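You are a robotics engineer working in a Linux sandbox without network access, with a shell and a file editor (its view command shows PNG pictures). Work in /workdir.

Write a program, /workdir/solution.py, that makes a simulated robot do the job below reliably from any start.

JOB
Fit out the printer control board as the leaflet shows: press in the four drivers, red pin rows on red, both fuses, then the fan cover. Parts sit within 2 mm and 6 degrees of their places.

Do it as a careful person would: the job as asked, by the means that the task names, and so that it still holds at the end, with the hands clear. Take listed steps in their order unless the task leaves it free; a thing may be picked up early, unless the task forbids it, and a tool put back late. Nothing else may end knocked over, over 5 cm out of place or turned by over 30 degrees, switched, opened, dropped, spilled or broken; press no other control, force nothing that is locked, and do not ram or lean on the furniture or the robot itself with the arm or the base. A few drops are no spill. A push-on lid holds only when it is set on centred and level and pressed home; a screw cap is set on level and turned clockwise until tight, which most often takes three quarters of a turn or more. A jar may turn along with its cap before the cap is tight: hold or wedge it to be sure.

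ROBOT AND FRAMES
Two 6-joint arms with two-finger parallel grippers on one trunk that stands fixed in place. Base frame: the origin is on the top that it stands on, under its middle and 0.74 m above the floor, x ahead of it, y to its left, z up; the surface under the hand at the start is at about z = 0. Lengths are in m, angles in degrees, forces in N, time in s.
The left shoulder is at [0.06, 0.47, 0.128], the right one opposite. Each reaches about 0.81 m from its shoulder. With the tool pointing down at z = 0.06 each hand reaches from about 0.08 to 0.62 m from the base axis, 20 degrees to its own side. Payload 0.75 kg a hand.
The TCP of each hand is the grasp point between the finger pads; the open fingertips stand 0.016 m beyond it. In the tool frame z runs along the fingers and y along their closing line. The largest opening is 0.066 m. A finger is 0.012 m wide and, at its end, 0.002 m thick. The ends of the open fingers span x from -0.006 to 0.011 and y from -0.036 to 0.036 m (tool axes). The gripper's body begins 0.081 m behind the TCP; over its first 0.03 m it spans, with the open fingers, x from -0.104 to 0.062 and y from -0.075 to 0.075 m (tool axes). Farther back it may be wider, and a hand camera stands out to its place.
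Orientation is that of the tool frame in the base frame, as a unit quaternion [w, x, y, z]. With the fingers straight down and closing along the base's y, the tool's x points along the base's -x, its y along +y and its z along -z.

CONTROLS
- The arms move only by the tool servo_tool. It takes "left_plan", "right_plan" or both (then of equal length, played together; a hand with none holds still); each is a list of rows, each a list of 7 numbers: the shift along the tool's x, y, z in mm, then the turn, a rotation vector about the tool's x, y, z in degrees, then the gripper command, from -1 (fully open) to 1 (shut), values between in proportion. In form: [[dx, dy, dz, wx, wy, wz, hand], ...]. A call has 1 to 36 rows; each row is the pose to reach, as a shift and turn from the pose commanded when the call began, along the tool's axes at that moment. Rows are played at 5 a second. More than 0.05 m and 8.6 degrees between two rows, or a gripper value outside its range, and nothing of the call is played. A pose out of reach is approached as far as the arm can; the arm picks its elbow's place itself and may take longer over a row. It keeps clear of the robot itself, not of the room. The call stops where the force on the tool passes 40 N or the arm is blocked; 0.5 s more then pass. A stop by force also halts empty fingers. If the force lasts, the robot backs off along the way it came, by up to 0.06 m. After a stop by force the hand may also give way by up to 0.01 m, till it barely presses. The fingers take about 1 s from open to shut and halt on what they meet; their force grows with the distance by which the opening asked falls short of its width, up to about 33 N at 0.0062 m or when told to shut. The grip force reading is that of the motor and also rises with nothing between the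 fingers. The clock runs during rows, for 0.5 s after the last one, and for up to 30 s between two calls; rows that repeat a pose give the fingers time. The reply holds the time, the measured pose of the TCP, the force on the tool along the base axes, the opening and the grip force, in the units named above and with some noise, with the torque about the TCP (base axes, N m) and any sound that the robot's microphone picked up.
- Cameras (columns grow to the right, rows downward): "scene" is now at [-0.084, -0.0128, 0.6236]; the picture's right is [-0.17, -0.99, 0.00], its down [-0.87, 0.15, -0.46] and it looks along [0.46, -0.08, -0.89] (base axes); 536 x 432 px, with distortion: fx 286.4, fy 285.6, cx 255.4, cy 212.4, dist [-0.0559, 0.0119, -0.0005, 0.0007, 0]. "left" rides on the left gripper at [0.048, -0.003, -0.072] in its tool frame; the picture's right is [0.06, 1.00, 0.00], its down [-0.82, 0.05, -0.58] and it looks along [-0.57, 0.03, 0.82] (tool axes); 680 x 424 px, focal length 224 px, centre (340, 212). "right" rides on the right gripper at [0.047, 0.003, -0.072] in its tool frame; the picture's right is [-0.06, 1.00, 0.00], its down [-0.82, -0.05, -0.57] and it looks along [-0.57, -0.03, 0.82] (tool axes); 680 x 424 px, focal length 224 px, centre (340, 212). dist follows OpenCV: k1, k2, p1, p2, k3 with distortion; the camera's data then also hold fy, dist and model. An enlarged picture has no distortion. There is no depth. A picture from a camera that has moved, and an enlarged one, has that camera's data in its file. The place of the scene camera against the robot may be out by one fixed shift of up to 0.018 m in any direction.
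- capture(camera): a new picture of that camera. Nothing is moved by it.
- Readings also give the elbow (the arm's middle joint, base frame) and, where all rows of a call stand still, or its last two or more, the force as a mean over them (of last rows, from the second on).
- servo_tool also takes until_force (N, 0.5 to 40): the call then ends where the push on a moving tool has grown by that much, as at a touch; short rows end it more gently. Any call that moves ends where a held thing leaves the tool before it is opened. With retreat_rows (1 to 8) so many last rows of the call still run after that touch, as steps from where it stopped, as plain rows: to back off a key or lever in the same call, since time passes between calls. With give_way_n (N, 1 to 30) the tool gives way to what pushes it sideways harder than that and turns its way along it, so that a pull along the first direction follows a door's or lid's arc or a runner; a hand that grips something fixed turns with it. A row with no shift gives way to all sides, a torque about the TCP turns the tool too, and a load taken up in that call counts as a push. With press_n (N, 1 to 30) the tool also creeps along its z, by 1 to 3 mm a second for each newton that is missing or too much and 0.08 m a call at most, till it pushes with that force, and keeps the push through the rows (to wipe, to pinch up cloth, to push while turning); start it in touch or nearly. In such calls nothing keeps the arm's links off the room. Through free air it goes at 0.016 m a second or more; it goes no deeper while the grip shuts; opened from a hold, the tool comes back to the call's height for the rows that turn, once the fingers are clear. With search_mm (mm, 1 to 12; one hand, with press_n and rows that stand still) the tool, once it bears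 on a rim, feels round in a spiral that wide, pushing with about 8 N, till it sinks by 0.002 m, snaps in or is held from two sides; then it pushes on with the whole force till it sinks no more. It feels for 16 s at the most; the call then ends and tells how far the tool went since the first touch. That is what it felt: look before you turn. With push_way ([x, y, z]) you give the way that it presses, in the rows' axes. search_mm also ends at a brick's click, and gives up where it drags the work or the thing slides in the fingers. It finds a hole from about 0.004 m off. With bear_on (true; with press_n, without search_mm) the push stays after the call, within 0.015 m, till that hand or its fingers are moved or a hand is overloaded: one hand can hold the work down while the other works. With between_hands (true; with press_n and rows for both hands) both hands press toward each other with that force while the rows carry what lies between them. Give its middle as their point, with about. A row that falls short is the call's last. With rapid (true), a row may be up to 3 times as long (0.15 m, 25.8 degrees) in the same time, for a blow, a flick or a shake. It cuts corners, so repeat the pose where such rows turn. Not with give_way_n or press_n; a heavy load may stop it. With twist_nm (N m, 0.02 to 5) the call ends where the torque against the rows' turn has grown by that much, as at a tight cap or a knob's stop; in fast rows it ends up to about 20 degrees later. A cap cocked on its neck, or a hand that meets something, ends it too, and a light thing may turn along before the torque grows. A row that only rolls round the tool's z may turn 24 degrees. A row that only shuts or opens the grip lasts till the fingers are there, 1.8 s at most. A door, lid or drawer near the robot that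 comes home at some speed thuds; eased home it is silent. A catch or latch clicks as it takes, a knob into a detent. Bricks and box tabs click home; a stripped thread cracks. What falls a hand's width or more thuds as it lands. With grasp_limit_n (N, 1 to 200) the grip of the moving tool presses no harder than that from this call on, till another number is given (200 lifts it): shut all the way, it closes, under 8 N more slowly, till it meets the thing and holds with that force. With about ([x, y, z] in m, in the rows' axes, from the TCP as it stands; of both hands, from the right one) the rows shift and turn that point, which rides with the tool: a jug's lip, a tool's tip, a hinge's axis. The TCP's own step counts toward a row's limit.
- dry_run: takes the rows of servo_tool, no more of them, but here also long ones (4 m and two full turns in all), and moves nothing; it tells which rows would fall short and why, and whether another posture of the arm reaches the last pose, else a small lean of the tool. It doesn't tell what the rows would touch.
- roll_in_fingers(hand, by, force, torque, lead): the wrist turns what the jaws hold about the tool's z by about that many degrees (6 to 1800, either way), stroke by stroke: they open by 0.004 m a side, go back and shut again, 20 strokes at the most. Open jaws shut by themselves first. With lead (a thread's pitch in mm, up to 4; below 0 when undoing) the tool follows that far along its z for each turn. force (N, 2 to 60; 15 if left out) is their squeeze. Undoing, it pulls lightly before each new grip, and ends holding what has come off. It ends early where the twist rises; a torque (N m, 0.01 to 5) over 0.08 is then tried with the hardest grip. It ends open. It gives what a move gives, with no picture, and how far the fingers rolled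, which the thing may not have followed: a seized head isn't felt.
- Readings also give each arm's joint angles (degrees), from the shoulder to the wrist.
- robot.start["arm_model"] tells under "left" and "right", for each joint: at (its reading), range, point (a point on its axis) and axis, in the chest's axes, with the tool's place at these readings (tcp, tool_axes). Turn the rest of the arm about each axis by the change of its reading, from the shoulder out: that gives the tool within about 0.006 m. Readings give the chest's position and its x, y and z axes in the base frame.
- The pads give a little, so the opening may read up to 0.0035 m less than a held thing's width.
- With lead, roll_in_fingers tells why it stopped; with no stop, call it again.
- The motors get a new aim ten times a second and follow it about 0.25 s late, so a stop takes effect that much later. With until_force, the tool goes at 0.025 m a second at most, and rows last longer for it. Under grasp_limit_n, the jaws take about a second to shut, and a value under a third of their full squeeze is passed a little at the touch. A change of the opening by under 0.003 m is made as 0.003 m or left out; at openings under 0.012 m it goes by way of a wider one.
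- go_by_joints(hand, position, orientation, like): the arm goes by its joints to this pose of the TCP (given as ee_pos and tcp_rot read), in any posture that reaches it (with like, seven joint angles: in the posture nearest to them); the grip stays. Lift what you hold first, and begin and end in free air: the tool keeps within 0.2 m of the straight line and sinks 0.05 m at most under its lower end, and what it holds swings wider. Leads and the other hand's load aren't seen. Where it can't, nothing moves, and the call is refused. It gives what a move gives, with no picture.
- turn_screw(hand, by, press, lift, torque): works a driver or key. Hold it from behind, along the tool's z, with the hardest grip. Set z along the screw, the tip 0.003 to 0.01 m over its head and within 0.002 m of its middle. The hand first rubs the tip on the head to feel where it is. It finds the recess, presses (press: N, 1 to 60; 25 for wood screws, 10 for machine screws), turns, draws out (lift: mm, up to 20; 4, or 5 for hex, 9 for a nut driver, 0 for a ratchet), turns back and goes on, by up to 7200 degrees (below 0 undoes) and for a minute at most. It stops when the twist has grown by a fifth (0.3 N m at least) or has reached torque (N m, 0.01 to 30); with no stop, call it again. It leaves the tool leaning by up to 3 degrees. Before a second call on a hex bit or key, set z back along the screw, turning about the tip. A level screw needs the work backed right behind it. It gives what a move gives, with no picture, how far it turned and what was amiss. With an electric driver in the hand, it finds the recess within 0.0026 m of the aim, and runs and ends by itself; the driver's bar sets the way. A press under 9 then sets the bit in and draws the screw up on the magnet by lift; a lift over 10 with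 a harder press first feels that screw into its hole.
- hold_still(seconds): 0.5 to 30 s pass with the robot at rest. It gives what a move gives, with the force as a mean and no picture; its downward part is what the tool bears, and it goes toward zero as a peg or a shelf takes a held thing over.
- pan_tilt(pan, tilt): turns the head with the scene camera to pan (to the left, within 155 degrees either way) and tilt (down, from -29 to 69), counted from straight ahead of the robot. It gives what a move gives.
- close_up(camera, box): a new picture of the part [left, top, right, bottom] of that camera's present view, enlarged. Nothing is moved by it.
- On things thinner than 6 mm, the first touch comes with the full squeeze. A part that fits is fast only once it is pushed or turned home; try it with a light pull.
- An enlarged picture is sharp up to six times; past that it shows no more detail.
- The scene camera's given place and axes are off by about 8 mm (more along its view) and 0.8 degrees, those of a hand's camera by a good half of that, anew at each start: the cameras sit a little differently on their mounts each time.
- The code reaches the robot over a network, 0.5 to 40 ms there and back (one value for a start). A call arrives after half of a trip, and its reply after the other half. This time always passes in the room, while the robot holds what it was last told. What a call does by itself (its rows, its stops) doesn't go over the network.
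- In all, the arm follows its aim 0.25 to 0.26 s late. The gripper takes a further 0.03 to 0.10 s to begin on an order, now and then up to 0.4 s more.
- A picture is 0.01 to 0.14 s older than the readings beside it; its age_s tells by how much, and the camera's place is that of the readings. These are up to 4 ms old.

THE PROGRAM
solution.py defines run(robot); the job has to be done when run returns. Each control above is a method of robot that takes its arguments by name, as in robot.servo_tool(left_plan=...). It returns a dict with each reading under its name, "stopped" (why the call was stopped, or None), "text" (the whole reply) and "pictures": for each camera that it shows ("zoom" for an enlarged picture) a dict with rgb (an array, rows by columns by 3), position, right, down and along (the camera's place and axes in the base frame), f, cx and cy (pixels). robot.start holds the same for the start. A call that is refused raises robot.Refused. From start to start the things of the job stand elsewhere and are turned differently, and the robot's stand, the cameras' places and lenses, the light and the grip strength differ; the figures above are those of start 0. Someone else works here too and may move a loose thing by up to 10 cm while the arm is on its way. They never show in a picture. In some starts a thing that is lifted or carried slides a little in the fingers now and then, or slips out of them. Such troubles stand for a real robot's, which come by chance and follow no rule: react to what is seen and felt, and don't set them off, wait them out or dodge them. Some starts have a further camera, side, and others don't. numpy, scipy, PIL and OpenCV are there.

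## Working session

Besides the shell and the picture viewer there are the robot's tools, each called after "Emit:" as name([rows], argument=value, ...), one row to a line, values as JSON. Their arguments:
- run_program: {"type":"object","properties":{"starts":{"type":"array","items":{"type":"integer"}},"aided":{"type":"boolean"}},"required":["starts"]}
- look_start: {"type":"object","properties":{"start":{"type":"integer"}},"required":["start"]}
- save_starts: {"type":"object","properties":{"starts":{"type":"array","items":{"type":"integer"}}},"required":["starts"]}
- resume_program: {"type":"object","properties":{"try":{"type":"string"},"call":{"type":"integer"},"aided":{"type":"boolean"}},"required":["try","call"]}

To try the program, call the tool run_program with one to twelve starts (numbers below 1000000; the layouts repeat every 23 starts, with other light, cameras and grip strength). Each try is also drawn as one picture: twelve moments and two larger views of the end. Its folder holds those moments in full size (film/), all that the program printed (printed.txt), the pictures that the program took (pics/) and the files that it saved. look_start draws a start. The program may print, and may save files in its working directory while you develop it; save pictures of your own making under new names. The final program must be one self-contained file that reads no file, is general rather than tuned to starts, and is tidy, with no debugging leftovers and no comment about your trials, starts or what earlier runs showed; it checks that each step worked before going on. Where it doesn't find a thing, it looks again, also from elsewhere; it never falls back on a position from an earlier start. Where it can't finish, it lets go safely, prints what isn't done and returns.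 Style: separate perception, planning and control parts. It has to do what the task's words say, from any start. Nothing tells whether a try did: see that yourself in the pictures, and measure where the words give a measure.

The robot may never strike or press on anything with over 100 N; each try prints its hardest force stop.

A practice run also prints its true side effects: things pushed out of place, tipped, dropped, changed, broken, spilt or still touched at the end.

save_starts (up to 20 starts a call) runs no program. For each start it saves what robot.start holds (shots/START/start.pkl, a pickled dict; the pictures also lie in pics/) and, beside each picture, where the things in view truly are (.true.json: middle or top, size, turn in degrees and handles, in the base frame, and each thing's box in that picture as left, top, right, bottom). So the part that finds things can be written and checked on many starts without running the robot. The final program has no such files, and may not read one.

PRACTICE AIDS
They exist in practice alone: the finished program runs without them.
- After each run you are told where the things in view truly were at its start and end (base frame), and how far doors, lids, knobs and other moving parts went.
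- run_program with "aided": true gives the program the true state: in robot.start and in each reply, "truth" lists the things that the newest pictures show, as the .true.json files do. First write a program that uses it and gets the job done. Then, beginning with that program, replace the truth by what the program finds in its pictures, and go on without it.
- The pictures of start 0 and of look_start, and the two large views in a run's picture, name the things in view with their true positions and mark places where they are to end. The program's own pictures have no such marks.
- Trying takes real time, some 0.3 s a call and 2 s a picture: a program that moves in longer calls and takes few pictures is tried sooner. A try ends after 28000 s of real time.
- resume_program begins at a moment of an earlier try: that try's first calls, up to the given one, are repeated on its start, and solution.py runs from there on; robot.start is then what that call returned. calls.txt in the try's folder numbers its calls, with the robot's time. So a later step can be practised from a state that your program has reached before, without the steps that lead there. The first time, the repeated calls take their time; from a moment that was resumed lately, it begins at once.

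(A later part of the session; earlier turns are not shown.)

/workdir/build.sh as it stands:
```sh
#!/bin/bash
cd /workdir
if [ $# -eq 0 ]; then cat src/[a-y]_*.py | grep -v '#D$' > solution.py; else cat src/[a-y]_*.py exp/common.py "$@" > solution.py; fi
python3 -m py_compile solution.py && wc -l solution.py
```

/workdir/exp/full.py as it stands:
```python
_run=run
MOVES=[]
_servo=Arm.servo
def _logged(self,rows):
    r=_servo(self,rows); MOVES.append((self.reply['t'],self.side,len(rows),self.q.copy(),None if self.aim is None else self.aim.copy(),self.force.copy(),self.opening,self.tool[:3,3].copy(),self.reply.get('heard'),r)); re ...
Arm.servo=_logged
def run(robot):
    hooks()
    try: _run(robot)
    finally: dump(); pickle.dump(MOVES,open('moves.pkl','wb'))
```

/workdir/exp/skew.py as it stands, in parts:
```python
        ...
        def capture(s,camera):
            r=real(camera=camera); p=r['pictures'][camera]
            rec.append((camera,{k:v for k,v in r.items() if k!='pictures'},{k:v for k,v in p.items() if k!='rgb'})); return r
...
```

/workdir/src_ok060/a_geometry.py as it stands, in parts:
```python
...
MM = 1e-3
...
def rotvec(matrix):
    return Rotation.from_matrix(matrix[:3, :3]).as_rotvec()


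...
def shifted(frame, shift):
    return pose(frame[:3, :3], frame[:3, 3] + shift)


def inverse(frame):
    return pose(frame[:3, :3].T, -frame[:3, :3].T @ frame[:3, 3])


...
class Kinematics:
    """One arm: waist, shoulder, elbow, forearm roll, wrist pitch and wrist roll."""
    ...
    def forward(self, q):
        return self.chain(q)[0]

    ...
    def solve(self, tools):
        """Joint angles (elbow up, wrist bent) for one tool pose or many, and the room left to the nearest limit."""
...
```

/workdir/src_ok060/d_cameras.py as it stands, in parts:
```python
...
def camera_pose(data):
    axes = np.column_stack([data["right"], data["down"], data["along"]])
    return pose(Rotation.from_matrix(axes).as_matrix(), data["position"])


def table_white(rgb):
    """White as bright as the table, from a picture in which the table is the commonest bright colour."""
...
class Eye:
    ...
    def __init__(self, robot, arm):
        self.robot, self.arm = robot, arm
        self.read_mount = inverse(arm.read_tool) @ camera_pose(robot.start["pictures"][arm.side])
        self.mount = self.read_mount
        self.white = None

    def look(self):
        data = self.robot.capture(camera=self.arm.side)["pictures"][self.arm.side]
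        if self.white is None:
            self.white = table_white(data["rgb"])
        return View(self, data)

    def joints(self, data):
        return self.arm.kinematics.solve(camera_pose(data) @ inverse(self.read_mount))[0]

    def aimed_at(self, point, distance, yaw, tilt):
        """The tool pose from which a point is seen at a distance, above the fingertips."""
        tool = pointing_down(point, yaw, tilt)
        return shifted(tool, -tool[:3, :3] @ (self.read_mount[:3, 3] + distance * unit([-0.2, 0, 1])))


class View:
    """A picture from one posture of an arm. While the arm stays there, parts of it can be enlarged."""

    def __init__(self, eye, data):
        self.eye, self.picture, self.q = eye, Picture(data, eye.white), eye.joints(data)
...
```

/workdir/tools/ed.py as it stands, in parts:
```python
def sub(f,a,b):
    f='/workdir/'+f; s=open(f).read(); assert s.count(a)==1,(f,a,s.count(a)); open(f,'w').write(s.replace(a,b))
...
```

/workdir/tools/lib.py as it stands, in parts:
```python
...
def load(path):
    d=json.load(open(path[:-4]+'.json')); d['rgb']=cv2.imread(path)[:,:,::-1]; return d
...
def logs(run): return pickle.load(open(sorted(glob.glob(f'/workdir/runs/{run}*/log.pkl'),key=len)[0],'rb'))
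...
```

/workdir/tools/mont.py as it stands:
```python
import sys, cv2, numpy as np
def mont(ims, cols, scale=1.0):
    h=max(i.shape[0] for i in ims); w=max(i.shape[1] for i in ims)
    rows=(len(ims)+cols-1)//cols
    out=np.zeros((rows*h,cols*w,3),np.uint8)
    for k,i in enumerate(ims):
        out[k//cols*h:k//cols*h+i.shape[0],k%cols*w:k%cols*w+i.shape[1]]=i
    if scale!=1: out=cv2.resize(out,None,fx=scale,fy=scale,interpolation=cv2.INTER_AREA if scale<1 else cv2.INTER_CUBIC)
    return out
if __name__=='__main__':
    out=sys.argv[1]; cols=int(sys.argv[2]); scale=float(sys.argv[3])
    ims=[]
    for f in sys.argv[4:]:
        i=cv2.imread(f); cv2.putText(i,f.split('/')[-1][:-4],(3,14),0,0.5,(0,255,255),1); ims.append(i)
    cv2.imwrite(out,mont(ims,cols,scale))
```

Emit:
run_program(starts=[218,221])

```text
start 218: the program ran to its end; ended at 84 s after 75 calls; force stops 0; side effects: none; picture: runs/062_start218/film.png
truly, at the start (base frame, m): white motor driver middle [0.443, 0.037, 0.008], turned -15.0 degrees; white motor driver middle [0.332, -0.248, 0.008], turned 2.0 degrees; green motor driver middle [0.312, -0.16, 0.008], turned -14.0 degrees; red blade fuse middle [0.421, -0.217, 0.002], turned -106.0 degrees; fan cover middle [0.129, 0.017, 0.024], turned -105.0 degrees; fuse holder middle [0.235, -0.148, 0.006], turned -90.0 degrees; yellow air duct middle [0.364, 0.281, 0.011], turned -90.0 degrees; green air duct middle [0.42, 0.291, 0.011], turned -90.0 degrees; control board leaflet middle [0.597, 0.115, 0.133], turned -86.0 degrees; fan shroud middle [0.39, 0.36, 0.023], turned -90.0 degrees; carriage front plate middle [0.27, 0.375, 0.014], turned -90.0 degrees; hot end middle [0.403, 0.425, 0.011], turned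 -90.0 degrees; hot end clamp middle [0.425, 0.49, 0.013], turned -90.0 degrees
truly, at the end (base frame, m): white motor driver middle [0.443, 0.037, 0.008], turned -15.0 degrees; white motor driver middle [0.332, -0.248, 0.008], turned 2.0 degrees; green motor driver middle [0.312, -0.16, 0.008], turned -14.0 degrees; red blade fuse middle [0.421, -0.217, 0.002], turned -106.0 degrees; blue blade fuse middle [0.205, -0.056, 0.002], turned 33.0 degrees; fan cover middle [0.129, 0.017, 0.024], turned -105.0 degrees; yellow air duct middle [0.364, 0.281, 0.011], turned -90.0 degrees; green air duct middle [0.42, 0.291, 0.011], turned -90.0 degrees; fan shroud middle [0.39, 0.36, 0.023], turned -90.0 degrees; carriage front plate middle [0.27, 0.375, 0.014], turned -90.0 degrees; control board leaflet middle [0.597, 0.115, 0.133], turned -86.0 degrees; fuse holder middle [0.235, -0.148, 0.006], turned -90.0 degrees; hot end middle [0.403, 0.425, 0.011], turned -90.0 degrees; hot end clamp middle [0.425, 0.49, 0.013], turned -90.0 degrees
['stopped', 'text', 'taken']
{'position': array([ 0.29, -0.08,  0.27]), 'right': array([-1.  ,  0.06, -0.  ]), 'down': array([0.05, 0.82, 0.58]), 'along': array([ 0.04,  0.57, -0.82]), 'f': 224.4, 'cx': 340.0, 'cy': 212.0, 'age_s': 0.027}

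start 221: the program ran to its end; ended at 80 s after 72 calls; force stops 0; side effects: none; picture: runs/062_start221/film.png
truly, at the start (base frame, m): white motor driver middle [0.279, -0.215, 0.008], turned 95.0 degrees; white motor driver middle [0.425, -0.19, 0.008], turned 66.0 degrees; purple motor driver middle [0.326, 0.165, 0.008], turned 35.0 degrees; green motor driver middle [0.42, -0.073, 0.008], turned -56.0 degrees; red blade fuse middle [0.183, -0.073, 0.002], turned 162.0 degrees; blue blade fuse middle [0.431, 0.092, 0.002], turned -48.0 degrees; fan cover middle [0.128, 0.133, 0.024], turned -66.0 degrees; yellow air duct middle [0.364, 0.281, 0.011], turned -90.0 degrees; fuse holder middle [0.235, -0.148, 0.006], turned -90.0 degrees; green air duct middle [0.42, 0.291, 0.011], turned -90.0 degrees; fan shroud middle [0.39, 0.36, 0.023], turned -90.0 degrees; carriage front plate middle [0.27, 0.375, 0.014], turned -90.0 degrees; control board leaflet middle [0.608, -0.034, 0.133], turned -88.0 degrees; hot end middle [0.403, 0.425, 0.011], turned -90.0 degrees; hot end clamp middle [0.425, 0.49, 0.013], turned -90.0 degrees; hot end fan middle [0.425, 0.565, 0.005], turned -90.0 degrees
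truly, at the end (base frame, m): white motor driver middle [0.279, -0.215, 0.008], turned 95.0 degrees; white motor driver middle [0.425, -0.19, 0.008], turned 66.0 degrees; purple motor driver middle [0.326, 0.165, 0.008], turned 35.0 degrees; green motor driver middle [0.42, -0.073, 0.008], turned -56.0 degrees; red blade fuse middle [0.183, -0.073, 0.002], turned 162.0 degrees; blue blade fuse middle [0.431, 0.092, 0.002], turned -48.0 degrees; fan cover middle [0.128, 0.133, 0.024], turned -66.0 degrees; yellow air duct middle [0.364, 0.281, 0.011], turned -90.0 degrees; green air duct middle [0.42, 0.291, 0.011], turned -90.0 degrees; fan shroud middle [0.39, 0.36, 0.023], turned -90.0 degrees; carriage front plate middle [0.27, 0.375, 0.014], turned -90.0 degrees; fuse holder middle [0.235, -0.148, 0.006], turned -90.0 degrees; control board leaflet middle [0.608, -0.034, 0.133], turned -88.0 degrees; hot end middle [0.403, 0.425, 0.011], turned -90.0 degrees; hot end clamp middle [0.425, 0.49, 0.013], turned -90.0 degrees
['stopped', 'text', 'taken']
{'position': array([ 0.29, -0.08,  0.27]), 'right': array([-1.  ,  0.06, -0.  ]), 'down': array([0.05, 0.82, 0.57]), 'along': array([ 0.04,  0.57, -0.82]), 'f': 224.4, 'cx': 340.0, 'cy': 212.0, 'age_s': 0.081}
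```

```bash
cd /workdir && cat > dev/skew5.py <<'EOF'
exec(open('/workdir/tools/lib.py').read())
S=pickle.load(open('/workdir/shots/218/start.pkl','rb'))
K={s:Kinematics(S['arm_model'][s],np.array([0,0,0.128])) for s in ('left','right')}
for d in sorted(glob.glob('/workdir/runs/060*')):
    run=os.path.basename(d); M=pickle.load(open(d+'/moves.pkl','rb')); out={'left':[],'right':[]}
    for e in logs(run):
        m=[m for m in M if abs(m[0]-e['t'])<1e-6]
        if m and e['t']>130:
            out[m[0][1]].append((e['camera']@inverse(e['mount']),m[0][3],m[0][7]))
    s=run[-3:]
    for side,v in out.items():
        if len(v)<8: continue
        k=K[side]
        f=lambda o: np.concatenate([rotvec(T@inverse(k.forward(q+o))) for T,q,p in v]+[5*(k.forward(q+o)[:3,3]-p) for T,q,p in v])
        o=least_squares(f,np.zeros(6)).x; r=np.degrees(f(o)[:3*len(v)]).reshape(-1,3)
        A=np.vstack([np.hstack([np.eye(3),-T[:3,:3]]) for T,_,_ in v]); y=r.ravel(); x=np.linalg.lstsq(A,y,rcond=1e-3)[0]
        y2=np.concatenate([(T[:3,3]-p)*1000 for T,q,p in v]); x2=np.linalg.lstsq(A,y2,rcond=1e-3)[0]
        s+=f" | {side} rot rms {r.std():.3f} -> {(A@x-y).std():.3f} b {x[:3]}; pos b {x2[:3]} c {x2[3:]}"
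    print(s)
EOF
python3 dev/skew5.py
```

```text
215 | right rot rms 0.083 -> 0.031 b [ 0.01 -0.1   0.07]; pos b [-0.13 -0.08  0.85] c [ 0.07 -0.33 -1.04]
216 | right rot rms 0.044 -> 0.035 b [-0.03 -0.03 -0.06]; pos b [ 0.31 -0.08  0.56] c [-0.61 -0.2  -0.97]
217 | left rot rms 0.025 -> 0.023 b [-0.    0.   -0.04]; pos b [1.05 0.21 1.46] c [-1.1   0.22 -1.33] | right rot rms 0.064 -> 0.030 b [ 0.02  0.04 -0.07]; pos b [-0.01 -0.25  0.77] c [ 0.23 -0.44 -0.93]
218 | left rot rms 0.075 -> 0.034 b [ 0.03  0.03 -0.03]; pos b [-1.16  0.34  1.43] c [ 1.19  0.52 -1.42] | right rot rms 0.051 -> 0.028 b [-0.02  0.05 -0.03]; pos b [0.05 0.2  0.59] c [ 0.12  0.27 -0.43]
219 | left rot rms 0.046 -> 0.035 b [ 0.01 -0.03 -0.03]; pos b [0.05 0.97 1.87] c [ 0.08  0.94 -2.04] | right rot rms 0.047 -> 0.030 b [ 0.01  0.01 -0.  ]; pos b [0.21 0.03 0.51] c [-0.26  0.05 -0.59]
220 | left rot rms 0.056 -> 0.027 b [ 0.02 -0.   -0.02]; pos b [ 0.79 -0.08  0.97] c [-0.87 -0.25 -1.  ] | right rot rms 0.040 -> 0.026 b [ 0.01 -0.04 -0.05]; pos b [-0.03 -0.2   0.63] c [-0.16 -0.3  -0.68]
221 | left rot rms 0.040 -> 0.028 b [ 0.02 -0.03 -0.03]; pos b [0.68 0.77 1.15] c [-0.67  0.36 -1.21] | right rot rms 0.030 -> 0.025 b [ 0.01 -0.02 -0.05]; pos b [ 0.19 -0.16  0.58] c [-0.18 -0.29 -0.77]
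222 | left rot rms 0.089 -> 0.026 b [ 0.06  0.05 -0.05]; pos b [-1.41 -0.37  1.38] c [ 1.45 -0.38 -1.54] | right rot rms 0.073 -> 0.035 b [-0.02  0.04  0.05]; pos b [-0.16  0.25  0.82] c [ 0.2   0.37 -0.61]
236 | left rot rms 0.055 -> 0.028 b [ 0.04 -0.   -0.  ]; pos b [-0.92  0.61  1.4 ] c [ 1.12  0.51 -1.21] | right rot rms 0.074 -> 0.031 b [ 0.06  0.04 -0.09]; pos b [0.15 0.29 0.54] c [-0.23  0.2  -0.46]
```

```bash
cd /workdir && ls runs/060_start218/pics | head -8; ls runs/060_start218/pics | wc -l; cat runs/060_start218/pics/$(ls runs/060_start218/pics | grep json | sed -n 8p); python3 - <<'EOF'
import json,glob,numpy as np
out=[]
for d in sorted(glob.glob('/workdir/runs/060*')):
    prev=None
    for f in sorted(glob.glob(d+'/pics/*.json')):
        j=json.load(open(f))
        if 'position' not in j: continue
        p=np.array(j['position']); a=np.array(j['along'])
        if 'zoom' in f and prev is not None: out.append((np.linalg.norm(p-prev[0])*1000,np.degrees(np.linalg.norm(a-prev[1]))))
        else: prev=(p,a)
out=np.array(out); print(len(out),np.percentile(out,[50,90,99,100],axis=0))
EOF
```

```text
000_left.json
000_left.png
000_right.json
000_right.png
000_scene.json
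000_scene.png
000_side.json
000_side.png
1032
{"position": [0.1448, -0.2124, 0.2053], "right": [-0.8311, 0.5561, 0.003], "down": [0.5367, 0.8008, 0.266], "along": [0.1455, 0.2227, -0.964], "f": 1340.0, "cx": 880.5, "cy": 274.7, "age_s": 0.034}1874 [[1.00000000e-01 5.72957795e-03]
 [3.74165739e-01 3.66871995e-02]
 [1.09035506e+02 1.72139273e+01]
 [7.08599083e+02 8.68334383e+01]]
```

```bash
cd /workdir && python3 - <<'EOF'
exec(open('/workdir/tools/ed.py').read())
sub('src/d_cameras.py','''        self.mount = self.read_mount
        self.white = None

    def look(self):
        data = self.robot.capture(camera=self.arm.side)["pictures"][self.arm.side]
        if self.white is None:
            self.white = table_white(data["rgb"])
        return View(self, data)

    def joints(self, data):
        return self.arm.kinematics.solve(camera_pose(data) @ inverse(self.read_mount))[0]
''','''        self.mount = self.read_mount
        self.white = None
        self.terms, self.strays = [0.1 * np.eye(6)], [np.zeros(6)]

    def look(self):
        data = self.robot.capture(camera=self.arm.side)["pictures"][self.arm.side]
        if self.white is None:
            self.white = table_white(data["rgb"])
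        given, read = camera_pose(data) @ inverse(self.read_mount), self.arm.kinematics.forward(self.arm.q)
        self.terms.append(np.hstack([np.eye(3), given[:3, :3]]))
        self.strays.append(np.clip((given - read)[:3, 3], -4 * MM, 4 * MM))
        return View(self, data)

    def joints(self, data):
        """The joint angles at which a picture was taken.

        The camera's given place strays from the arm's readings by one shift in the base frame and one in the tool's.
        """
        given = camera_pose(data) @ inverse(self.read_mount)
        shifts = np.linalg.lstsq(np.vstack(self.terms), np.concatenate(self.strays), rcond=None)[0]
        return self.arm.kinematics.solve(shifted(given, -shifts[:3] - given[:3, :3] @ shifts[3:]))[0]
''')
EOF
cat src/f_planning.py
```

```text
# ======================================================================================
# Planning: grasps, the moves that bring a part to its seat, and ways through the air
# ======================================================================================

# The hand in the tool frame (mm): a finger's sections as z, x range and thickness, and points on the gripper's body
FINGER = np.array([(16, -2.5, 9.4, 2), (8, -6, 11, 4), (-24, -8, 18, 17.5), (-78, -14, 25, 24)])
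BODY = np.array([point for xs, ys, zs in (
    ((-20, 5, 30), range(-75, 76, 15), (-81, -106)),                    # rail
    ((-104, -83, -62, -41), range(-30, 31, 20), (-96, -144)),           # housing
    ((46, 62), (-22, 0, 22), (-70, -98)),                               # camera
    ((-45, 0, 45), (-45, -22, 0, 22, 45), (-130, -165, -200)),          # wrist
) for point in itertools.product(xs, ys, zs)]) * MM
RISE = 45 * MM                                                          # from where a part or a seat is approached
BEST_LEAN = turn(Y, 12)[:, 2]                                           # "down" in the tool frame when seating a part


def finger_points(opening, levels=(16, 12, 8, 3, -3, -10, -17, -24, -40, -58, -78)):
    points = []
    for z in levels:
        low, high, thick = (np.interp(-z, -FINGER[:, 0], FINGER[:, i]) for i in (1, 2, 3))
        points += [(x, side * (opening / MM / 2 + y), z)
                   for x in (low, (low + high) / 2, high) for y in (0, thick) for side in (-1, 1)]
    return np.array(points) * MM


def transform_all(frames, points):
    return points @ np.swapaxes(frames[..., :3, :3], -1, -2) + frames[..., None, :3, 3]


def clearances(relief, tools, *openings):
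    """For tool poses: how high the fingers stay over the things on the table, and the gripper's body over all."""
    fingers = transform_all(tools, np.vstack([finger_points(opening) for opening in openings]))
    body = transform_all(tools, BODY)
    ground = relief.under(fingers, relief.fine)
    return (np.where(ground > 0, fingers[..., 2] - ground, 1.0).min(-1),
            (body[..., 2] - relief.under(body, relief.coarse)).min(-1))


def crowding(arm, tools):
    """How deep, from 0 to 1, tool poses lie in the zones that the robot keeps clear round its base and mast."""
    points = transform_all(tools, np.vstack([BODY[::3], finger_points(40 * MM, (16, -40))[::3]]))
    gaps = [np.linalg.norm(np.maximum(np.abs(points - middle) - half, 0), axis=-1).min(-1) for middle, half in (
        (arm.kinematics.shoulder * [1, 1, 0], (0.08, 0.08, 0.07)), (0 * Z, (0.02, 0.02, 0.06)))]
    return np.clip((50 * MM - np.min(gaps, axis=0)) / (35 * MM), 0, 1)


def posture_costs(arm, relief, tools, *openings):
    """How awkward these tool poses are for an arm: from 0 for easy to infinite."""
    if len(tools) > 3000:
        return np.concatenate([posture_costs(arm, relief, half, *openings) for half in np.array_split(tools, 2)])
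    above = tools.copy()
    above[:, 2, 3] += RISE + 15 * MM
    (q, room), (high_q, high_room) = arm.reach(tools), arm.reach(above)
    room = np.minimum(room, high_room)
    usable = (room > 0.09) & (np.abs(q - high_q).max(1) < 0.9) & (np.abs(q[:, 3]) < 2.0) & (tools[:, 2, 2] < -0.52)
    costs, tools = np.full(len(tools), np.inf), tools[usable]
    fingers, body = clearances(relief, tools, *openings)
    costs[usable] = np.where((body < 3 * MM) | (fingers < -10 * MM), np.inf,
                             np.maximum(1 - body / (15 * MM), 0) ** 2 + np.maximum(-fingers, 0) / (2 * MM)
                             + np.maximum(1 - room[usable] / 0.35, 0) ** 2 + 0.3 * (1 + tools[:, 2, 2])
                             + 3 * crowding(arm, tools) ** 2)
    for shunned in arm.stops + arm.misses:
        costs[usable] += 1.5 * np.exp((tools[:, :3, 2] @ shunned[:3, 2] - 1) / 0.03
                                      - np.sum((tools[:, :2, 3] - shunned[:2, 3]) ** 2, 1) / (40 * MM) ** 2)
    return costs


def seating_costs(grasps):
    """How ill tool poses in a part's frame suit its seating: the camera has to see it from the side, not end-on."""
    up = grasps[:, 2, :3]
    return 6 * (1 + up @ BEST_LEAN) + 9 * np.maximum(up[:, 0], 0)


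def floor_of(model, place):
    """The level plane under a part, in its own frame: normal and offset."""
    return (*place[2, :3], (model.shape.corners @ place[2, :3]).min() + 0.5 * MM)


SEAT_FLOOR = (0.0, 0.0, 1.0, 0.5 * MM)


class Grasps:
    """The ways to pinch a part by one grip: from all round the closing line, either way up."""

    def __init__(self, grip):
        self.grip, self.opening, self.width = grip, grip.opening * MM, grip.width * MM
        closing, first = np.eye(3)[grip.axis], X if grip.axis == 2 else -Z
        self.rotations = np.array([axes_from(side * closing, turn(closing, angle) @ first)
                                   for angle in range(0, 360, 4) for side in (-1, 1)])
        ticks = [[np.mean(extent)] if axis == grip.axis else np.linspace(*extent, 11)
                 for axis, extent in enumerate(grip.box)]
        self.face = MM * np.array(list(itertools.product(*ticks)))
        self.area = np.prod(np.ptp(grip.box, axis=1)) / grip.width

    def covered(self, origins, axes):
        """How much of the face (mm^2) a finger covers, for origins and axes of the tool in the part's frame."""
        local = (self.face - origins[..., None, :]) @ axes / MM
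        behind = 16 - local[..., 2]
        inside = np.minimum(behind, np.minimum(local[..., 0] + 1.5 + 0.15 * behind, 9.4 + 0.2 * behind - local[..., 0]))
        return np.clip(inside + 0.5, 0, 1).mean(-1) * self.area

    def deepest(self, floors):
        """For each way, the tool's pose in the part's frame that covers most of the face and keeps the fingers
        above the floors; with the area (mm^2) covered."""
        middle, axes = self.face.mean(0), self.rotations
        sideways = np.linspace(-8, 8, 33)[:, None] * MM
        origins = middle - axes @ TIP + sideways[..., None] * axes[:, :, 0]
        corners = np.einsum("kij,pj->kpi", axes, np.vstack([finger_points(width, (16, 8, 0))
                                                            for width in (self.opening, self.width)]))
        depth = np.full(origins.shape[:2], 7 * MM)
        for *normal, offset in [*floors, (*Z, self.grip.lowest * MM)]:
            slack = origins @ normal + (corners @ normal).min(1) - offset
            depth = np.minimum(depth, slack / np.maximum(-axes[:, :, 2] @ normal, 1e-3))
        origins = origins + depth[..., None] * axes[:, :, 2]
        area = self.covered(origins, axes)
        best, ways = (area * (1 - 12 * np.abs(sideways))).argmax(0), np.arange(len(axes))
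        tools = np.tile(np.eye(4), (len(axes), 1, 1))
        tools[:, :3, :3], tools[:, :3, 3] = axes, origins[best, ways]
        return tools, area[best, ways]


@dataclass
class Move:
    """One arm takes a thing by one way of one grip and sets it down at the end pose, which may be its seat."""
    arm: object
    thing: Thing
    grasps: Grasps
    way: int
    end: np.ndarray
    seating: bool
    cost: float
    taken: np.ndarray = None    # the thing's pose in the tool frame as it was taken
    held: np.ndarray = None     # and as it is now
    imprint: Imprint = None
    turned_back: bool = False   # whether putting the thing back has been tried

    @property
    def holding(self):
        return self.arm.command > 0.9 and self.arm.opening > max(self.grasps.width - 5 * MM, 1 * MM)

    @property
    def foot(self):
        """The point of the held thing that meets the seat first, in the tool frame."""
        return apply(self.held, -self.thing.model.lead_in * Z)

    def standing(self, seat):
        """How far the held thing's foot is beside a seat, and how far the thing is above it."""
        foot = apply(inverse(seat) @ self.arm.tool, self.foot)
        return np.linalg.norm(foot[:2]), foot[2] + self.thing.model.lead_in

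    def landing(self, place):
        """How the thing comes down at a pose if the hand is turned as planned, though it has slid in the fingers."""
        shape, slid = self.thing.model.shape, place @ inverse(self.taken) @ self.held
        shift = apply(place, shape.middle) - apply(slid, shape.middle)
        shift[2] = apply(place, shape.corners)[:, 2].min() - apply(slid, shape.corners)[:, 2].min()
        return shifted(slid, shift)

    def grasp(self):
        """The tool's pose in the part's frame, for where the part lies now."""
        model = self.thing.model
        floors = [floor_of(model, self.thing.place), SEAT_FLOOR if self.seating else floor_of(model, self.end)]
        return self.grasps.deepest(floors)[0][self.way]


def free_spots(relief, count):
    """Well spread spots on the table with the most room around them."""
    room = cv2.distanceTransform((relief.heights == 0).astype(np.uint8), cv2.DIST_L2, 3) * MM
    spots = np.array([(x, y, 0) for x in np.arange(0.15, 0.44, 0.01) for y in np.arange(-0.38, 0.26, 0.01)])
    worth = np.minimum(relief.under(spots, room), 0.1)
    chosen = []
    while len(chosen) < count and worth.max() > 28 * MM:
        chosen.append((spots[worth.argmax()], worth.max()))
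        worth[np.linalg.norm(spots - chosen[-1][0], axis=1) < 50 * MM] = 0
    return chosen


def stations(thing, relief):
    """Where else a thing can be set down on the way: for each of its landings, its poses and their costs."""
    model, spots, groups = thing.model, free_spots(relief, 16), []
    for rest in model.landings:
        places = np.array([model.resting(rest, yaw, spot) for spot, _ in spots for yaw in range(0, 360, 20)])
        costs = np.repeat([0.2 - 2 * room for _, room in spots], 18)
        if spots:
            clear = relief.under(transform_all(places, model.shape.edge_points[::8]), relief.coarse).max(1) == 0
            changes = (gap(thing.place, place) for place in places)
            clear &= [distance > 25 * MM or angle > 25 for distance, angle in changes]
            if clear.any():
                groups.append((places[clear], costs[clear]))
    return groups


def lies_free(thing, relief):
    """Whether a thing lies in one of its rests on the bare table, where its pose can be seen beyond doubt."""
    model = thing.model
    return (relief.under(apply(thing.place, model.shape.edge_points), relief.fine).max() == 0
            and angle_between(model.nearest_rest(thing.place)[2], thing.place[2, :3]) < 8
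            and thing.corners[:, 2].min() < 3 * MM)


def plan_move(thing, arms, relief, seat=None, shun=None):
    """The first of the cheapest moves that bring a thing to a seat, or None.

    Without a seat the aim is any station; shun then gives the added cost of its poses.
    """
    model = thing.model
    groups = [(thing.place[None], np.zeros(1))] + stations(thing, relief)
    floors = [floor_of(model, places[0]) for places, _ in groups]
    if seat is not None:
        groups.append((np.array([seat @ pose(turn(Z, yaw)) for yaw in (0, 180)[:1 + model.symmetric]]), np.zeros(1)))
        floors.append(SEAT_FLOOR)
    options = []
    for rank, grasps in enumerate(map(Grasps, model.grips)):
        pairs = {}
        for a, b in itertools.combinations_with_replacement(range(len(groups)), 2):
            tools, area = grasps.deepest([floors[a], floors[b]])
            pairs[a, b] = pairs[b, a] = np.where(area > 7, 1 + rank + 8 / np.maximum(area, 1), np.inf)
            if a == b:
                pairs[a] = tools
        for arm in arms:
            reach = [posture_costs(arm, relief, (places[:, None] @ pairs[a]).reshape(-1, 4, 4), grasps.opening,
                                   *[grasps.width] * (a == 0)).reshape(len(places), -1) + costs[:, None]
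                     for a, (places, costs) in enumerate(groups)]
            if seat is not None:
                reach[-1] += seating_costs(pairs[len(groups) - 1])
            options.append((arm, grasps, pairs, reach))
    ends = range(1, len(groups))
    to_go = {b: shun(groups[b][0]) if seat is None else np.full(len(groups[b][0]), 0 if b == ends[-1] else np.inf)
             for b in ends}
    for _ in range(2 if seat is not None else 0):
        for a in ends[:-1]:
            for _, _, pairs, reach in options:
                onward = np.min([pairs[a, b] + (reach[b] + to_go[b][:, None]).min(0) for b in ends], axis=0)
                to_go[a] = np.minimum(to_go[a], (reach[a] + onward).min(1))
    moves = []
    for (arm, grasps, pairs, reach), b in itertools.product(options, ends):
        seating = seat is not None and b == ends[-1]
        costs = reach[0] + pairs[0, b] + reach[b] + to_go[b][:, None] + 5 * (seating and not lies_free(thing, relief))
        index, way = np.unravel_index(costs.argmin(), costs.shape)
        moves.append(Move(arm, thing, grasps, way, groups[b][0][index], seating, costs.min()))
    best = min(moves, key=lambda move: move.cost, default=None)
    return best if best and np.isfinite(best.cost) else None


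def plan_step(scene, arms, model, seat):
    """The next move toward a seat: of a part of this model, or of one that is in the way. None if none helps."""

    def cheapest(after=None):
        """The best move toward the seat as things lie now, or after another move."""
        gone, come = ([after.thing], [Thing(after.thing.model, after.end)]) if after else ([], [])
        moves = [plan_move(thing, arms, scene.relief([thing, *gone], come), seat) for thing in scene.of(model)]
        return min(filter(None, moves), key=lambda move: move.cost, default=None)

    def distance(thing, point):
        return np.linalg.norm((apply(thing.place, thing.model.shape.edge_points) - point)[:, :2], axis=1).min()

    def aside(thing, points):
        return plan_move(thing, arms, scene.relief([thing]), shun=lambda places: sum(
            4 * np.maximum(1 - np.linalg.norm(places[:, :3, 3] - point, axis=1) / 0.2, 0) for point in points))

    points = [seat[:3, 3]] + [thing.middle for thing in scene.of(model)]
    others = sorted((thing for thing in scene.loose if thing.model is not model and not scene.in_own_seat(thing)),
                    key=lambda thing: min(distance(thing, point) for point in points))
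    for thing in others:
        if distance(thing, points[0]) < 30 * MM and thing.corners[:, 2].max() > seat[2, 3]:
            return aside(thing, points)
    move = cheapest()
    for thing in others[:2] if move is None or move.cost > 7 else []:
        clearing = aside(thing, points)
        freed = clearing and cheapest(clearing)
        if freed and (move is None or clearing.cost + freed.cost < move.cost):
            return clearing
    return move


def plan_set_aside(move, relief):
    """The pose on the table in which the thing that a move holds is most easily set down."""
    places = np.vstack([move.thing.place[None]] + [places for places, _ in stations(move.thing, relief)])
    tools, opening = places @ inverse(move.taken), move.grasps.opening
    above_table = transform_all(tools, finger_points(opening))[..., 2].min(1) > -1 * MM
    return places[np.where(above_table, posture_costs(move.arm, relief, tools, opening), np.inf).argmin()]


def plan_press(arms, relief, seat, height, yaw, opening):
    """The best arm and upright tool pose, at a yaw or opposite, with the fingertips at a height over a seat."""
    tools = np.array([seat @ pointing_down([0, 0, height], yaw + half) @ pose(None, -TIP) for half in (0, 180)])
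    costs = np.array([posture_costs(arm, relief, tools, opening)
                      + 5 * np.linalg.norm(seat[:3, 3] - arm.kinematics.shoulder) for arm in arms])
    if not np.isfinite(costs.min()):
        raise Interrupted("a seat is out of reach")
    arm, tool = np.unravel_index(costs.argmin(), costs.shape)
    return arms[arm], tools[tool]


def plan_way(arm, relief, goal, carried=None):
    """Joint targets that take the hand through free air to a tool pose, as low as is safe; or None.

    carried are points of a held thing in the tool frame.
    """
    points = np.vstack([finger_points(max(arm.opening, 0)), BODY] + ([] if carried is None else [carried]))

    def room(q):
        spots = apply(arm.kinematics.forward(q + arm.offsets), points)
        return (spots[:, 2] - relief.under(spots, relief.coarse)).min()

    def crowded(q):
        return crowding(arm, arm.kinematics.forward(q + arm.offsets))

    def free(*corners):
        legs = (np.linspace(a, b, int(np.abs(b - a).max() / 0.04) + 2) for a, b in zip(corners, corners[1:]))
        return all(room(q) > needed and arm.overhang(q) < allowed and crowded(q) < tight for leg in legs for q in leg)

    def exits(tool, q, height, steps):
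        vias = (arm.reach(shifted(tool, step + Z * max(height - tool[2, 3], 0))) for step in steps)
        return [via for via, reach in vias if reach > 0.02 and free(q, via)] or [q]

    first, last = arm.q, arm.joints_for(goal)
    needed = min(20 * MM, room(first) - 2 * MM, room(last) - 2 * MM)
    allowed = max(arm.overhang(first), arm.overhang(last), 0) + 8 * MM
    tight = max(crowded(first), crowded(last)) + 0.3
    home = arm.joints_for(pointing_down([0.26, arm.outward * 0.22, 0.22]))
    sidesteps = [0 * X] + [turn(Z, yaw)[:, 0] * length for length in (0.05, 0.12) for yaw in range(0, 360, 45)]
    heights = (0, 0.08, 0.11, 0.14, 0.18, 0.23)
    for steps, detour, height in itertools.product((sidesteps[:1], sidesteps), ([], [home]), heights):
        for out, back in itertools.product(exits(arm.tool, first, height, steps), exits(goal, last, height, steps)):
            if free(out, *detour, back):
                return [out, *detour, back, last]
    return None
```

```bash
cd /workdir && ./build.sh exp/full.py
```

```text
2371 solution.py
```

Emit:
run_program(starts=[232,234,235,241,242,244,245,259])

```text
start 232: the program ran to its end; ended at 1317 s after 1042 calls; force stops 0; side effects: none; picture: runs/063_start232/film.png
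truly, at the start (base frame, m): white motor driver middle [0.45, -0.282, 0.008], turned -46.0 degrees; white motor driver middle [0.116, -0.171, 0.008], turned 47.0 degrees; purple motor driver middle [0.112, -0.004, 0.008], turned 103.0 degrees; green motor driver middle [0.245, -0.317, 0.008], turned 65.0 degrees; red blade fuse middle [0.314, -0.186, 0.002], turned 126.0 degrees; blue blade fuse middle [0.462, -0.048, 0.002], turned -180.0 degrees; fan cover middle [0.419, 0.093, 0.024], turned 117.0 degrees; fuse holder middle [0.235, -0.198, 0.006], turned -90.0 degrees; yellow air duct middle [0.364, 0.231, 0.011], turned -90.0 degrees; green air duct middle [0.42, 0.241, 0.011], turned -90.0 degrees; fan shroud middle [0.39, 0.31, 0.023], turned -90.0 degrees; carriage front plate middle [0.27, 0.325, 0.014], turned -90.0 degrees; control board leaflet middle [0.614, 0.029, 0.133], turned -91.0 degrees; hot end middle [0.403, 0.375, 0.011], turned -90.0 degrees
truly, at the end (base frame, m): white motor driver middle [0.328, 0.018, 0.025], turned -90.0 degrees; white motor driver middle [0.328, -0.014, 0.025], turned -90.0 degrees; purple motor driver middle [0.328, -0.046, 0.025], turned -90.0 degrees; green motor driver middle [0.328, -0.078, 0.025], turned -90.0 degrees; red blade fuse middle [0.276, 0.015, 0.022], turned 90.0 degrees; blue blade fuse middle [0.276, -0.025, 0.022], turned 90.0 degrees; fan cover middle [0.328, -0.03, 0.034], turned 90.0 degrees; wheel spacer middle [0.217, 0.449, 0.005], turned 90.0 degrees; carriage front plate middle [0.27, 0.325, 0.014], turned -90.0 degrees; wheel spacer middle [0.217, 0.493, 0.005], turned 90.0 degrees; carriage back plate middle [0.31, 0.515, 0.027], turned -90.0 degrees; hot end middle [0.403, 0.375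, 0.011], turned -90.0 degrees; wheel spacer middle [0.217, 0.537, 0.005], turned 90.0 degrees; hot end clamp middle [0.425, 0.44, 0.013], turned -90.0 degrees; fan shroud middle [0.39, 0.31, 0.023], turned -90.0 degrees; wheel spacer middle [0.217, 0.581, 0.005], turned 90.0 degrees
Looking again: the purple driver is not where it was
All parts are pressed home.

start 234: the program ran to its end; ended at 961 s after 805 calls; force stops 0; side effects: none; picture: runs/063_start234/film.png
truly, at the start (base frame, m): white motor driver middle [0.409, -0.21, 0.008], turned -5.0 degrees; purple motor driver middle [0.427, 0.119, 0.008], turned -91.0 degrees; green motor driver middle [0.226, 0.019, 0.008], turned -131.0 degrees; blue blade fuse middle [0.377, 0.071, 0.006], turned 4.0 degrees; fan cover middle [0.186, 0.186, 0.024], turned 75.0 degrees; yellow air duct middle [0.364, 0.281, 0.011], turned -90.0 degrees; green air duct middle [0.42, 0.291, 0.011], turned -90.0 degrees; fuse holder middle [0.235, -0.148, 0.006], turned -90.0 degrees; fan shroud middle [0.39, 0.36, 0.023], turned -90.0 degrees; control board leaflet middle [0.598, 0.057, 0.133], turned -94.0 degrees; carriage front plate middle [0.27, 0.375, 0.014], turned -90.0 degrees; hot end middle [0.403, 0.425, 0.011], turned -90.0 degrees; hot end clamp middle [0.425, 0.49, 0.013], turned -90.0 degrees; carriage back plate middle [0.31, 0.565, 0.027], turned -90.0 degrees; hot end fan middle [0.425, 0.565, 0.005], turned -90.0 degrees
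truly, at the end (base frame, m): red blade fuse middle [0.276, 0.065, 0.022], turned -90.0 degrees; blue blade fuse middle [0.276, 0.025, 0.023], turned 88.0 degrees; fan cover middle [0.328, 0.02, 0.034], turned 90.0 degrees; carriage front plate middle [0.27, 0.375, 0.014], turned -90.0 degrees; fan shroud middle [0.39, 0.36, 0.023], turned -90.0 degrees; yellow air duct middle [0.364, 0.281, 0.011], turned -90.0 degrees; green air duct middle [0.42, 0.291, 0.011], turned -90.0 degrees; fuse holder middle [0.235, -0.148, 0.006], turned -90.0 degrees; print head leaflet middle [0.618, 0.565, 0.133], turned -90.0 degrees
All parts are pressed home.

start 235: the program ran to its end; ended at 1098 s after 877 calls; force stops 0; side effects: none; picture: runs/063_start235/film.png
truly, at the start (base frame, m): white motor driver middle [0.324, -0.235, 0.008], turned 152.0 degrees; white motor driver middle [0.396, -0.139, 0.008], turned 142.0 degrees; purple motor driver middle [0.162, 0.047, 0.008], turned -117.0 degrees; green motor driver middle [0.229, -0.022, 0.008], turned 49.0 degrees; red blade fuse middle [0.061, -0.13, 0.002], turned 177.0 degrees; blue blade fuse middle [0.389, -0.299, 0.002], turned 4.0 degrees; fan cover middle [0.411, 0.067, 0.024], turned 130.0 degrees; yellow air duct middle [0.364, 0.231, 0.011], turned -90.0 degrees; fuse holder middle [0.235, -0.198, 0.006], turned -90.0 degrees; green air duct middle [0.42, 0.241, 0.011], turned -90.0 degrees; fan shroud middle [0.39, 0.31, 0.023], turned -90.0 degrees; control board leaflet middle [0.61, 0.004, 0.133], turned -91.0 degrees; carriage front plate middle [0.27, 0.325, 0.014], turned -90.0 degrees; hot end middle [0.403, 0.375, 0.011], turned -90.0 degrees; hot end clamp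 middle [0.425, 0.44, 0.013], turned -90.0 degrees
truly, at the end (base frame, m): fan cover middle [0.328, -0.03, 0.034], turned -90.0 degrees; carriage front plate middle [0.27, 0.325, 0.014], turned -90.0 degrees; carriage back plate middle [0.31, 0.515, 0.027], turned -90.0 degrees; hot end middle [0.403, 0.375, 0.011], turned -90.0 degrees; hot end clamp middle [0.425, 0.44, 0.013], turned -90.0 degrees; fan shroud middle [0.39, 0.31, 0.023], turned -90.0 degrees; hot end fan middle [0.425, 0.515, 0.005], turned -90.0 degrees; yellow air duct middle [0.364, 0.231, 0.011], turned -90.0 degrees; fuse holder middle [0.235, -0.198, 0.006], turned -90.0 degrees; carriage wheel middle [0.281, 0.65, 0.005], turned 90.0 degrees; carriage wheel middle [0.225, 0.65, 0.005], turned 90.0 degrees; fan guard middle [0.425, 0.587, 0.004], turned -90.0 degrees; green air duct middle [0.42, 0.241, 0.011], turned -90.0 degrees; thumb nut middle [0.337, 0.65, 0.007], turned 90.0 degrees; thumb nut middle [0.39, 0.65, 0.007], turned 90.0 degrees; carriage wheel middle [0.281, 0.706, 0.005], turned 90.0 degrees
Looking again: the white driver is not where it was
All parts are pressed home.

start 241: the program ran to its end; ended at 1200 s after 1012 calls; force stops 0; side effects: none; picture: runs/063_start241/film.png
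truly, at the start (base frame, m): white motor driver middle [0.443, 0.037, 0.008], turned -15.0 degrees; white motor driver middle [0.332, -0.248, 0.008], turned 2.0 degrees; purple motor driver middle [0.18, -0.122, 0.008], turned -105.0 degrees; green motor driver middle [0.312, -0.16, 0.008], turned -14.0 degrees; red blade fuse middle [0.421, -0.217, 0.002], turned -106.0 degrees; fan cover middle [0.129, 0.017, 0.024], turned -105.0 degrees; fuse holder middle [0.235, -0.148, 0.006], turned -90.0 degrees; control board leaflet middle [0.597, 0.115, 0.133], turned -86.0 degrees; yellow air duct middle [0.364, 0.281, 0.011], turned -90.0 degrees; green air duct middle [0.42, 0.291, 0.011], turned -90.0 degrees; fan shroud middle [0.39, 0.36, 0.023], turned -90.0 degrees; carriage front plate middle [0.27, 0.375, 0.014], turned -90.0 degrees; hot end middle [0.403, 0.425, 0.011], turned -90.0 degrees
truly, at the end (base frame, m): white motor driver middle [0.328, 0.036, 0.025], turned -89.0 degrees; purple motor driver middle [0.328, 0.004, 0.025], turned -91.0 degrees; red blade fuse middle [0.276, 0.065, 0.022], turned -90.0 degrees; blue blade fuse middle [0.276, 0.025, 0.022], turned 89.0 degrees; fan cover middle [0.328, 0.02, 0.034], turned 90.0 degrees; carriage front plate middle [0.27, 0.375, 0.014], turned -90.0 degrees; fan shroud middle [0.39, 0.36, 0.023], turned -90.0 degrees; hot end middle [0.403, 0.425, 0.011], turned -90.0 degrees; carriage back plate middle [0.31, 0.565, 0.027], turned -90.0 degrees; yellow air duct middle [0.364, 0.281, 0.011], turned -90.0 degrees; green air duct middle [0.42, 0.291, 0.011], turned -90.0 degrees; hot end fan middle [0.425, 0.565, 0.005], turned -90.0 degrees; fan guard middle [0.425, 0.637, 0.004], turned -90.0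 degrees; fuse holder middle [0.235, -0.148, 0.006], turned -90.0 degrees; print head leaflet middle [0.618, 0.565, 0.133], turned -90.0 degrees
Looking again: the green driver is not where it was
All parts are pressed home.

start 242: the program ran to its end; ended at 1115 s after 909 calls; force stops 0; side effects: none; picture: runs/063_start242/film.png
truly, at the start (base frame, m): white motor driver middle [0.316, -0.26, 0.008], turned 131.0 degrees; white motor driver middle [0.138, -0.076, 0.008], turned 77.0 degrees; purple motor driver middle [0.458, -0.179, 0.008], turned -154.0 degrees; green motor driver middle [0.065, -0.12, 0.008], turned -178.0 degrees; red blade fuse middle [0.477, -0.111, 0.002], turned -79.0 degrees; blue blade fuse middle [0.181, -0.211, 0.002], turned -152.0 degrees; fan cover middle [0.271, 0.048, 0.029], turned 29.0 degrees; yellow air duct middle [0.364, 0.231, 0.011], turned -90.0 degrees; green air duct middle [0.42, 0.241, 0.011], turned -90.0 degrees; control board leaflet middle [0.612, -0.084, 0.133], turned -90.0 degrees; fuse holder middle [0.235, -0.198, 0.006], turned -90.0 degrees; fan shroud middle [0.39, 0.31, 0.023], turned -90.0 degrees; carriage front plate middle [0.27, 0.325, 0.014], turned -90.0 degrees; hot end middle [0.403, 0.375, 0.011], turned -90.0 degrees
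truly, at the end (base frame, m): white motor driver middle [0.328, 0.018, 0.025], turned -90.0 degrees; white motor driver middle [0.328, -0.014, 0.025], turned -90.0 degrees; purple motor driver middle [0.328, -0.046, 0.025], turned -90.0 degrees; red blade fuse middle [0.276, 0.015, 0.022], turned -90.0 degrees; blue blade fuse middle [0.276, -0.025, 0.023], turned 90.0 degrees; fan cover middle [0.328, -0.03, 0.034], turned -90.0 degrees; wheel spacer middle [0.217, 0.449, 0.005], turned 90.0 degrees; wheel spacer middle [0.217, 0.493, 0.005], turned 90.0 degrees; carriage back plate middle [0.31, 0.515, 0.027], turned -90.0 degrees; carriage front plate middle [0.27, 0.325, 0.014], turned -90.0 degrees; hot end middle [0.403, 0.375, 0.011], turned -90.0 degrees; wheel spacer middle [0.217, 0.537, 0.005], turned 90.0 degrees; hot end clamp middle [0.425, 0.44, 0.013], turned -90.0 degrees; fan shroud middle [0.39, 0.31, 0.023], turned -90.0 degrees; wheel spacer middle [0.217, 0.581, 0.005], turned 90.0 degrees; hot end fan middle [0.425, 0.515, 0.005], turned -90.0 degrees
Looking again: the left arm stopped: stopped in row 8 (left hand): the held thing left the tool; the commanded pose is now the measured one
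All parts are pressed home.

start 244: the program ran to its end; ended at 1182 s after 967 calls; force stops 0; side effects: none; picture: runs/063_start244/film.png
truly, at the start (base frame, m): white motor driver middle [0.279, -0.215, 0.008], turned 95.0 degrees; white motor driver middle [0.425, -0.19, 0.008], turned 66.0 degrees; purple motor driver middle [0.326, 0.165, 0.008], turned 35.0 degrees; green motor driver middle [0.42, -0.073, 0.008], turned -56.0 degrees; red blade fuse middle [0.183, -0.073, 0.002], turned 162.0 degrees; blue blade fuse middle [0.431, 0.092, 0.002], turned -48.0 degrees; fan cover middle [0.128, 0.133, 0.024], turned -66.0 degrees; fuse holder middle [0.235, -0.148, 0.006], turned -90.0 degrees; yellow air duct middle [0.364, 0.281, 0.011], turned -90.0 degrees; green air duct middle [0.42, 0.291, 0.011], turned -90.0 degrees; control board leaflet middle [0.608, -0.034, 0.133], turned -88.0 degrees; fan shroud middle [0.39, 0.36, 0.023], turned -90.0 degrees; carriage front plate middle [0.27, 0.375, 0.014], turned -90.0 degrees; hot end middle [0.403, 0.425, 0.011], turned -90.0 degrees; hot end clamp middle [0.425, 0.49, 0.013], turned -90.0 degrees; wheel spacer middle [0.217, 0.499, 0.005], turned 90.0 degrees
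truly, at the end (base frame, m): red blade fuse middle [0.276, 0.065, 0.022], turned -90.0 degrees; blue blade fuse middle [0.276, 0.025, 0.022], turned 91.0 degrees; fan cover middle [0.328, 0.02, 0.034], turned 90.0 degrees; carriage front plate middle [0.27, 0.375, 0.014], turned -90.0 degrees; wheel spacer middle [0.217, 0.499, 0.005], turned 90.0 degrees; fan shroud middle [0.39, 0.36, 0.023], turned -90.0 degrees; hot end middle [0.403, 0.425, 0.011], turned -90.0 degrees; wheel spacer middle [0.217, 0.543, 0.005], turned 90.0 degrees; carriage back plate middle [0.31, 0.565, 0.027], turned -90.0 degrees; yellow air duct middle [0.364, 0.281, 0.011], turned -90.0 degrees; hot end clamp middle [0.425, 0.49, 0.013], turned -90.0 degrees; wheel spacer middle [0.217, 0.587, 0.005], turned 90.0 degrees; green air duct middle [0.42, 0.291, 0.011], turned -90.0 degrees; wheel spacer middle [0.217, 0.631, 0.005], turned 90.0 degrees; hot end fan middle [0.425, 0.565, 0.005], turned -90.0 degrees; fan guard middle [0.425, 0.637, 0.004], turned -90.0 degrees
Looking again: the purple driver is not where it was
All parts are pressed home.

start 245: the program ran to its end; ended at 1079 s after 871 calls; force stops 0; side effects: none; picture: runs/063_start245/film.png
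truly, at the start (base frame, m): purple motor driver middle [0.431, 0.014, 0.008], turned -170.0 degrees; red blade fuse middle [0.328, -0.175, 0.002], turned -99.0 degrees; fan cover middle [0.304, 0.179, 0.024], turned -7.0 degrees; control board leaflet middle [0.578, -0.083, 0.133], turned -87.0 degrees; yellow air duct middle [0.364, 0.281, 0.011], turned -90.0 degrees; green air duct middle [0.42, 0.291, 0.011], turned -90.0 degrees; fan shroud middle [0.39, 0.36, 0.023], turned -90.0 degrees; carriage front plate middle [0.27, 0.375, 0.014], turned -90.0 degrees; hot end middle [0.403, 0.425, 0.011], turned -90.0 degrees; hot end clamp middle [0.425, 0.49, 0.013], turned -90.0 degrees
truly, at the end (base frame, m): red blade fuse middle [0.276, 0.065, 0.022], turned 90.0 degrees; blue blade fuse middle [0.276, 0.025, 0.022], turned 90.0 degrees; fan cover middle [0.328, 0.02, 0.034], turned -90.0 degrees; carriage front plate middle [0.27, 0.375, 0.014], turned -90.0 degrees; fuse holder middle [0.235, -0.148, 0.006], turned -90.0 degrees; print head leaflet middle [0.619, 0.565, 0.133], turned -90.0 degrees
All parts are pressed home.

start 259: the program ran to its end; ended at 979 s after 839 calls; force stops 0; side effects: none; picture: runs/063_start259/film.png
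truly, at the start (base frame, m): white motor driver middle [0.317, -0.173, 0.008], turned -134.0 degrees; white motor driver middle [0.395, -0.279, 0.008], turned -34.0 degrees; purple motor driver middle [0.187, -0.107, 0.008], turned -49.0 degrees; green motor driver middle [0.383, -0.198, 0.008], turned 88.0 degrees; red blade fuse middle [0.141, -0.193, 0.002], turned -176.0 degrees; blue blade fuse middle [0.309, 0.115, 0.002], turned 35.0 degrees; fan cover middle [0.192, 0.118, 0.024], turned -173.0 degrees; control board leaflet middle [0.582, -0.043, 0.133], turned -93.0 degrees; yellow air duct middle [0.364, 0.231, 0.011], turned -90.0 degrees; green air duct middle [0.42, 0.241, 0.011], turned -90.0 degrees; fuse holder middle [0.235, -0.198, 0.006], turned -90.0 degrees; fan shroud middle [0.39, 0.31, 0.023], turned -90.0 degrees; carriage front plate middle [0.27, 0.325, 0.014], turned -90.0 degrees; hot end middle [0.403, 0.375, 0.011], turned -90.0 degrees; hot end clamp middle [0.425, 0.44, 0.013], turned -90.0 degrees
truly, at the end (base frame, m): white motor driver middle [0.328, -0.014, 0.025], turned -90.0 degrees; purple motor driver middle [0.328, -0.046, 0.025], turned -90.0 degrees; green motor driver middle [0.328, -0.078, 0.025], turned -90.0 degrees; red blade fuse middle [0.276, 0.015, 0.022], turned 89.0 degrees; blue blade fuse middle [0.276, -0.025, 0.023], turned 90.0 degrees; fan cover middle [0.328, -0.03, 0.034], turned 90.0 degrees; wheel spacer middle [0.217, 0.449, 0.005], turned 90.0 degrees; wheel spacer middle [0.217, 0.493, 0.005], turned 90.0 degrees; carriage front plate middle [0.27, 0.325, 0.014], turned -90.0 degrees; carriage back plate middle [0.31, 0.515, 0.027], turned -90.0 degrees; wheel spacer middle [0.217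, 0.537, 0.005], turned 90.0 degrees; hot end middle [0.403, 0.375, 0.011], turned -90.0 degrees; hot end clamp middle [0.425, 0.44, 0.013], turned -90.0 degrees; fan shroud middle [0.39, 0.31, 0.023], turned -90.0 degrees; wheel spacer middle [0.217, 0.581, 0.005], turned 90.0 degrees; hot end fan middle [0.425, 0.515, 0.005], turned -90.0 degrees
All parts are pressed home.
```

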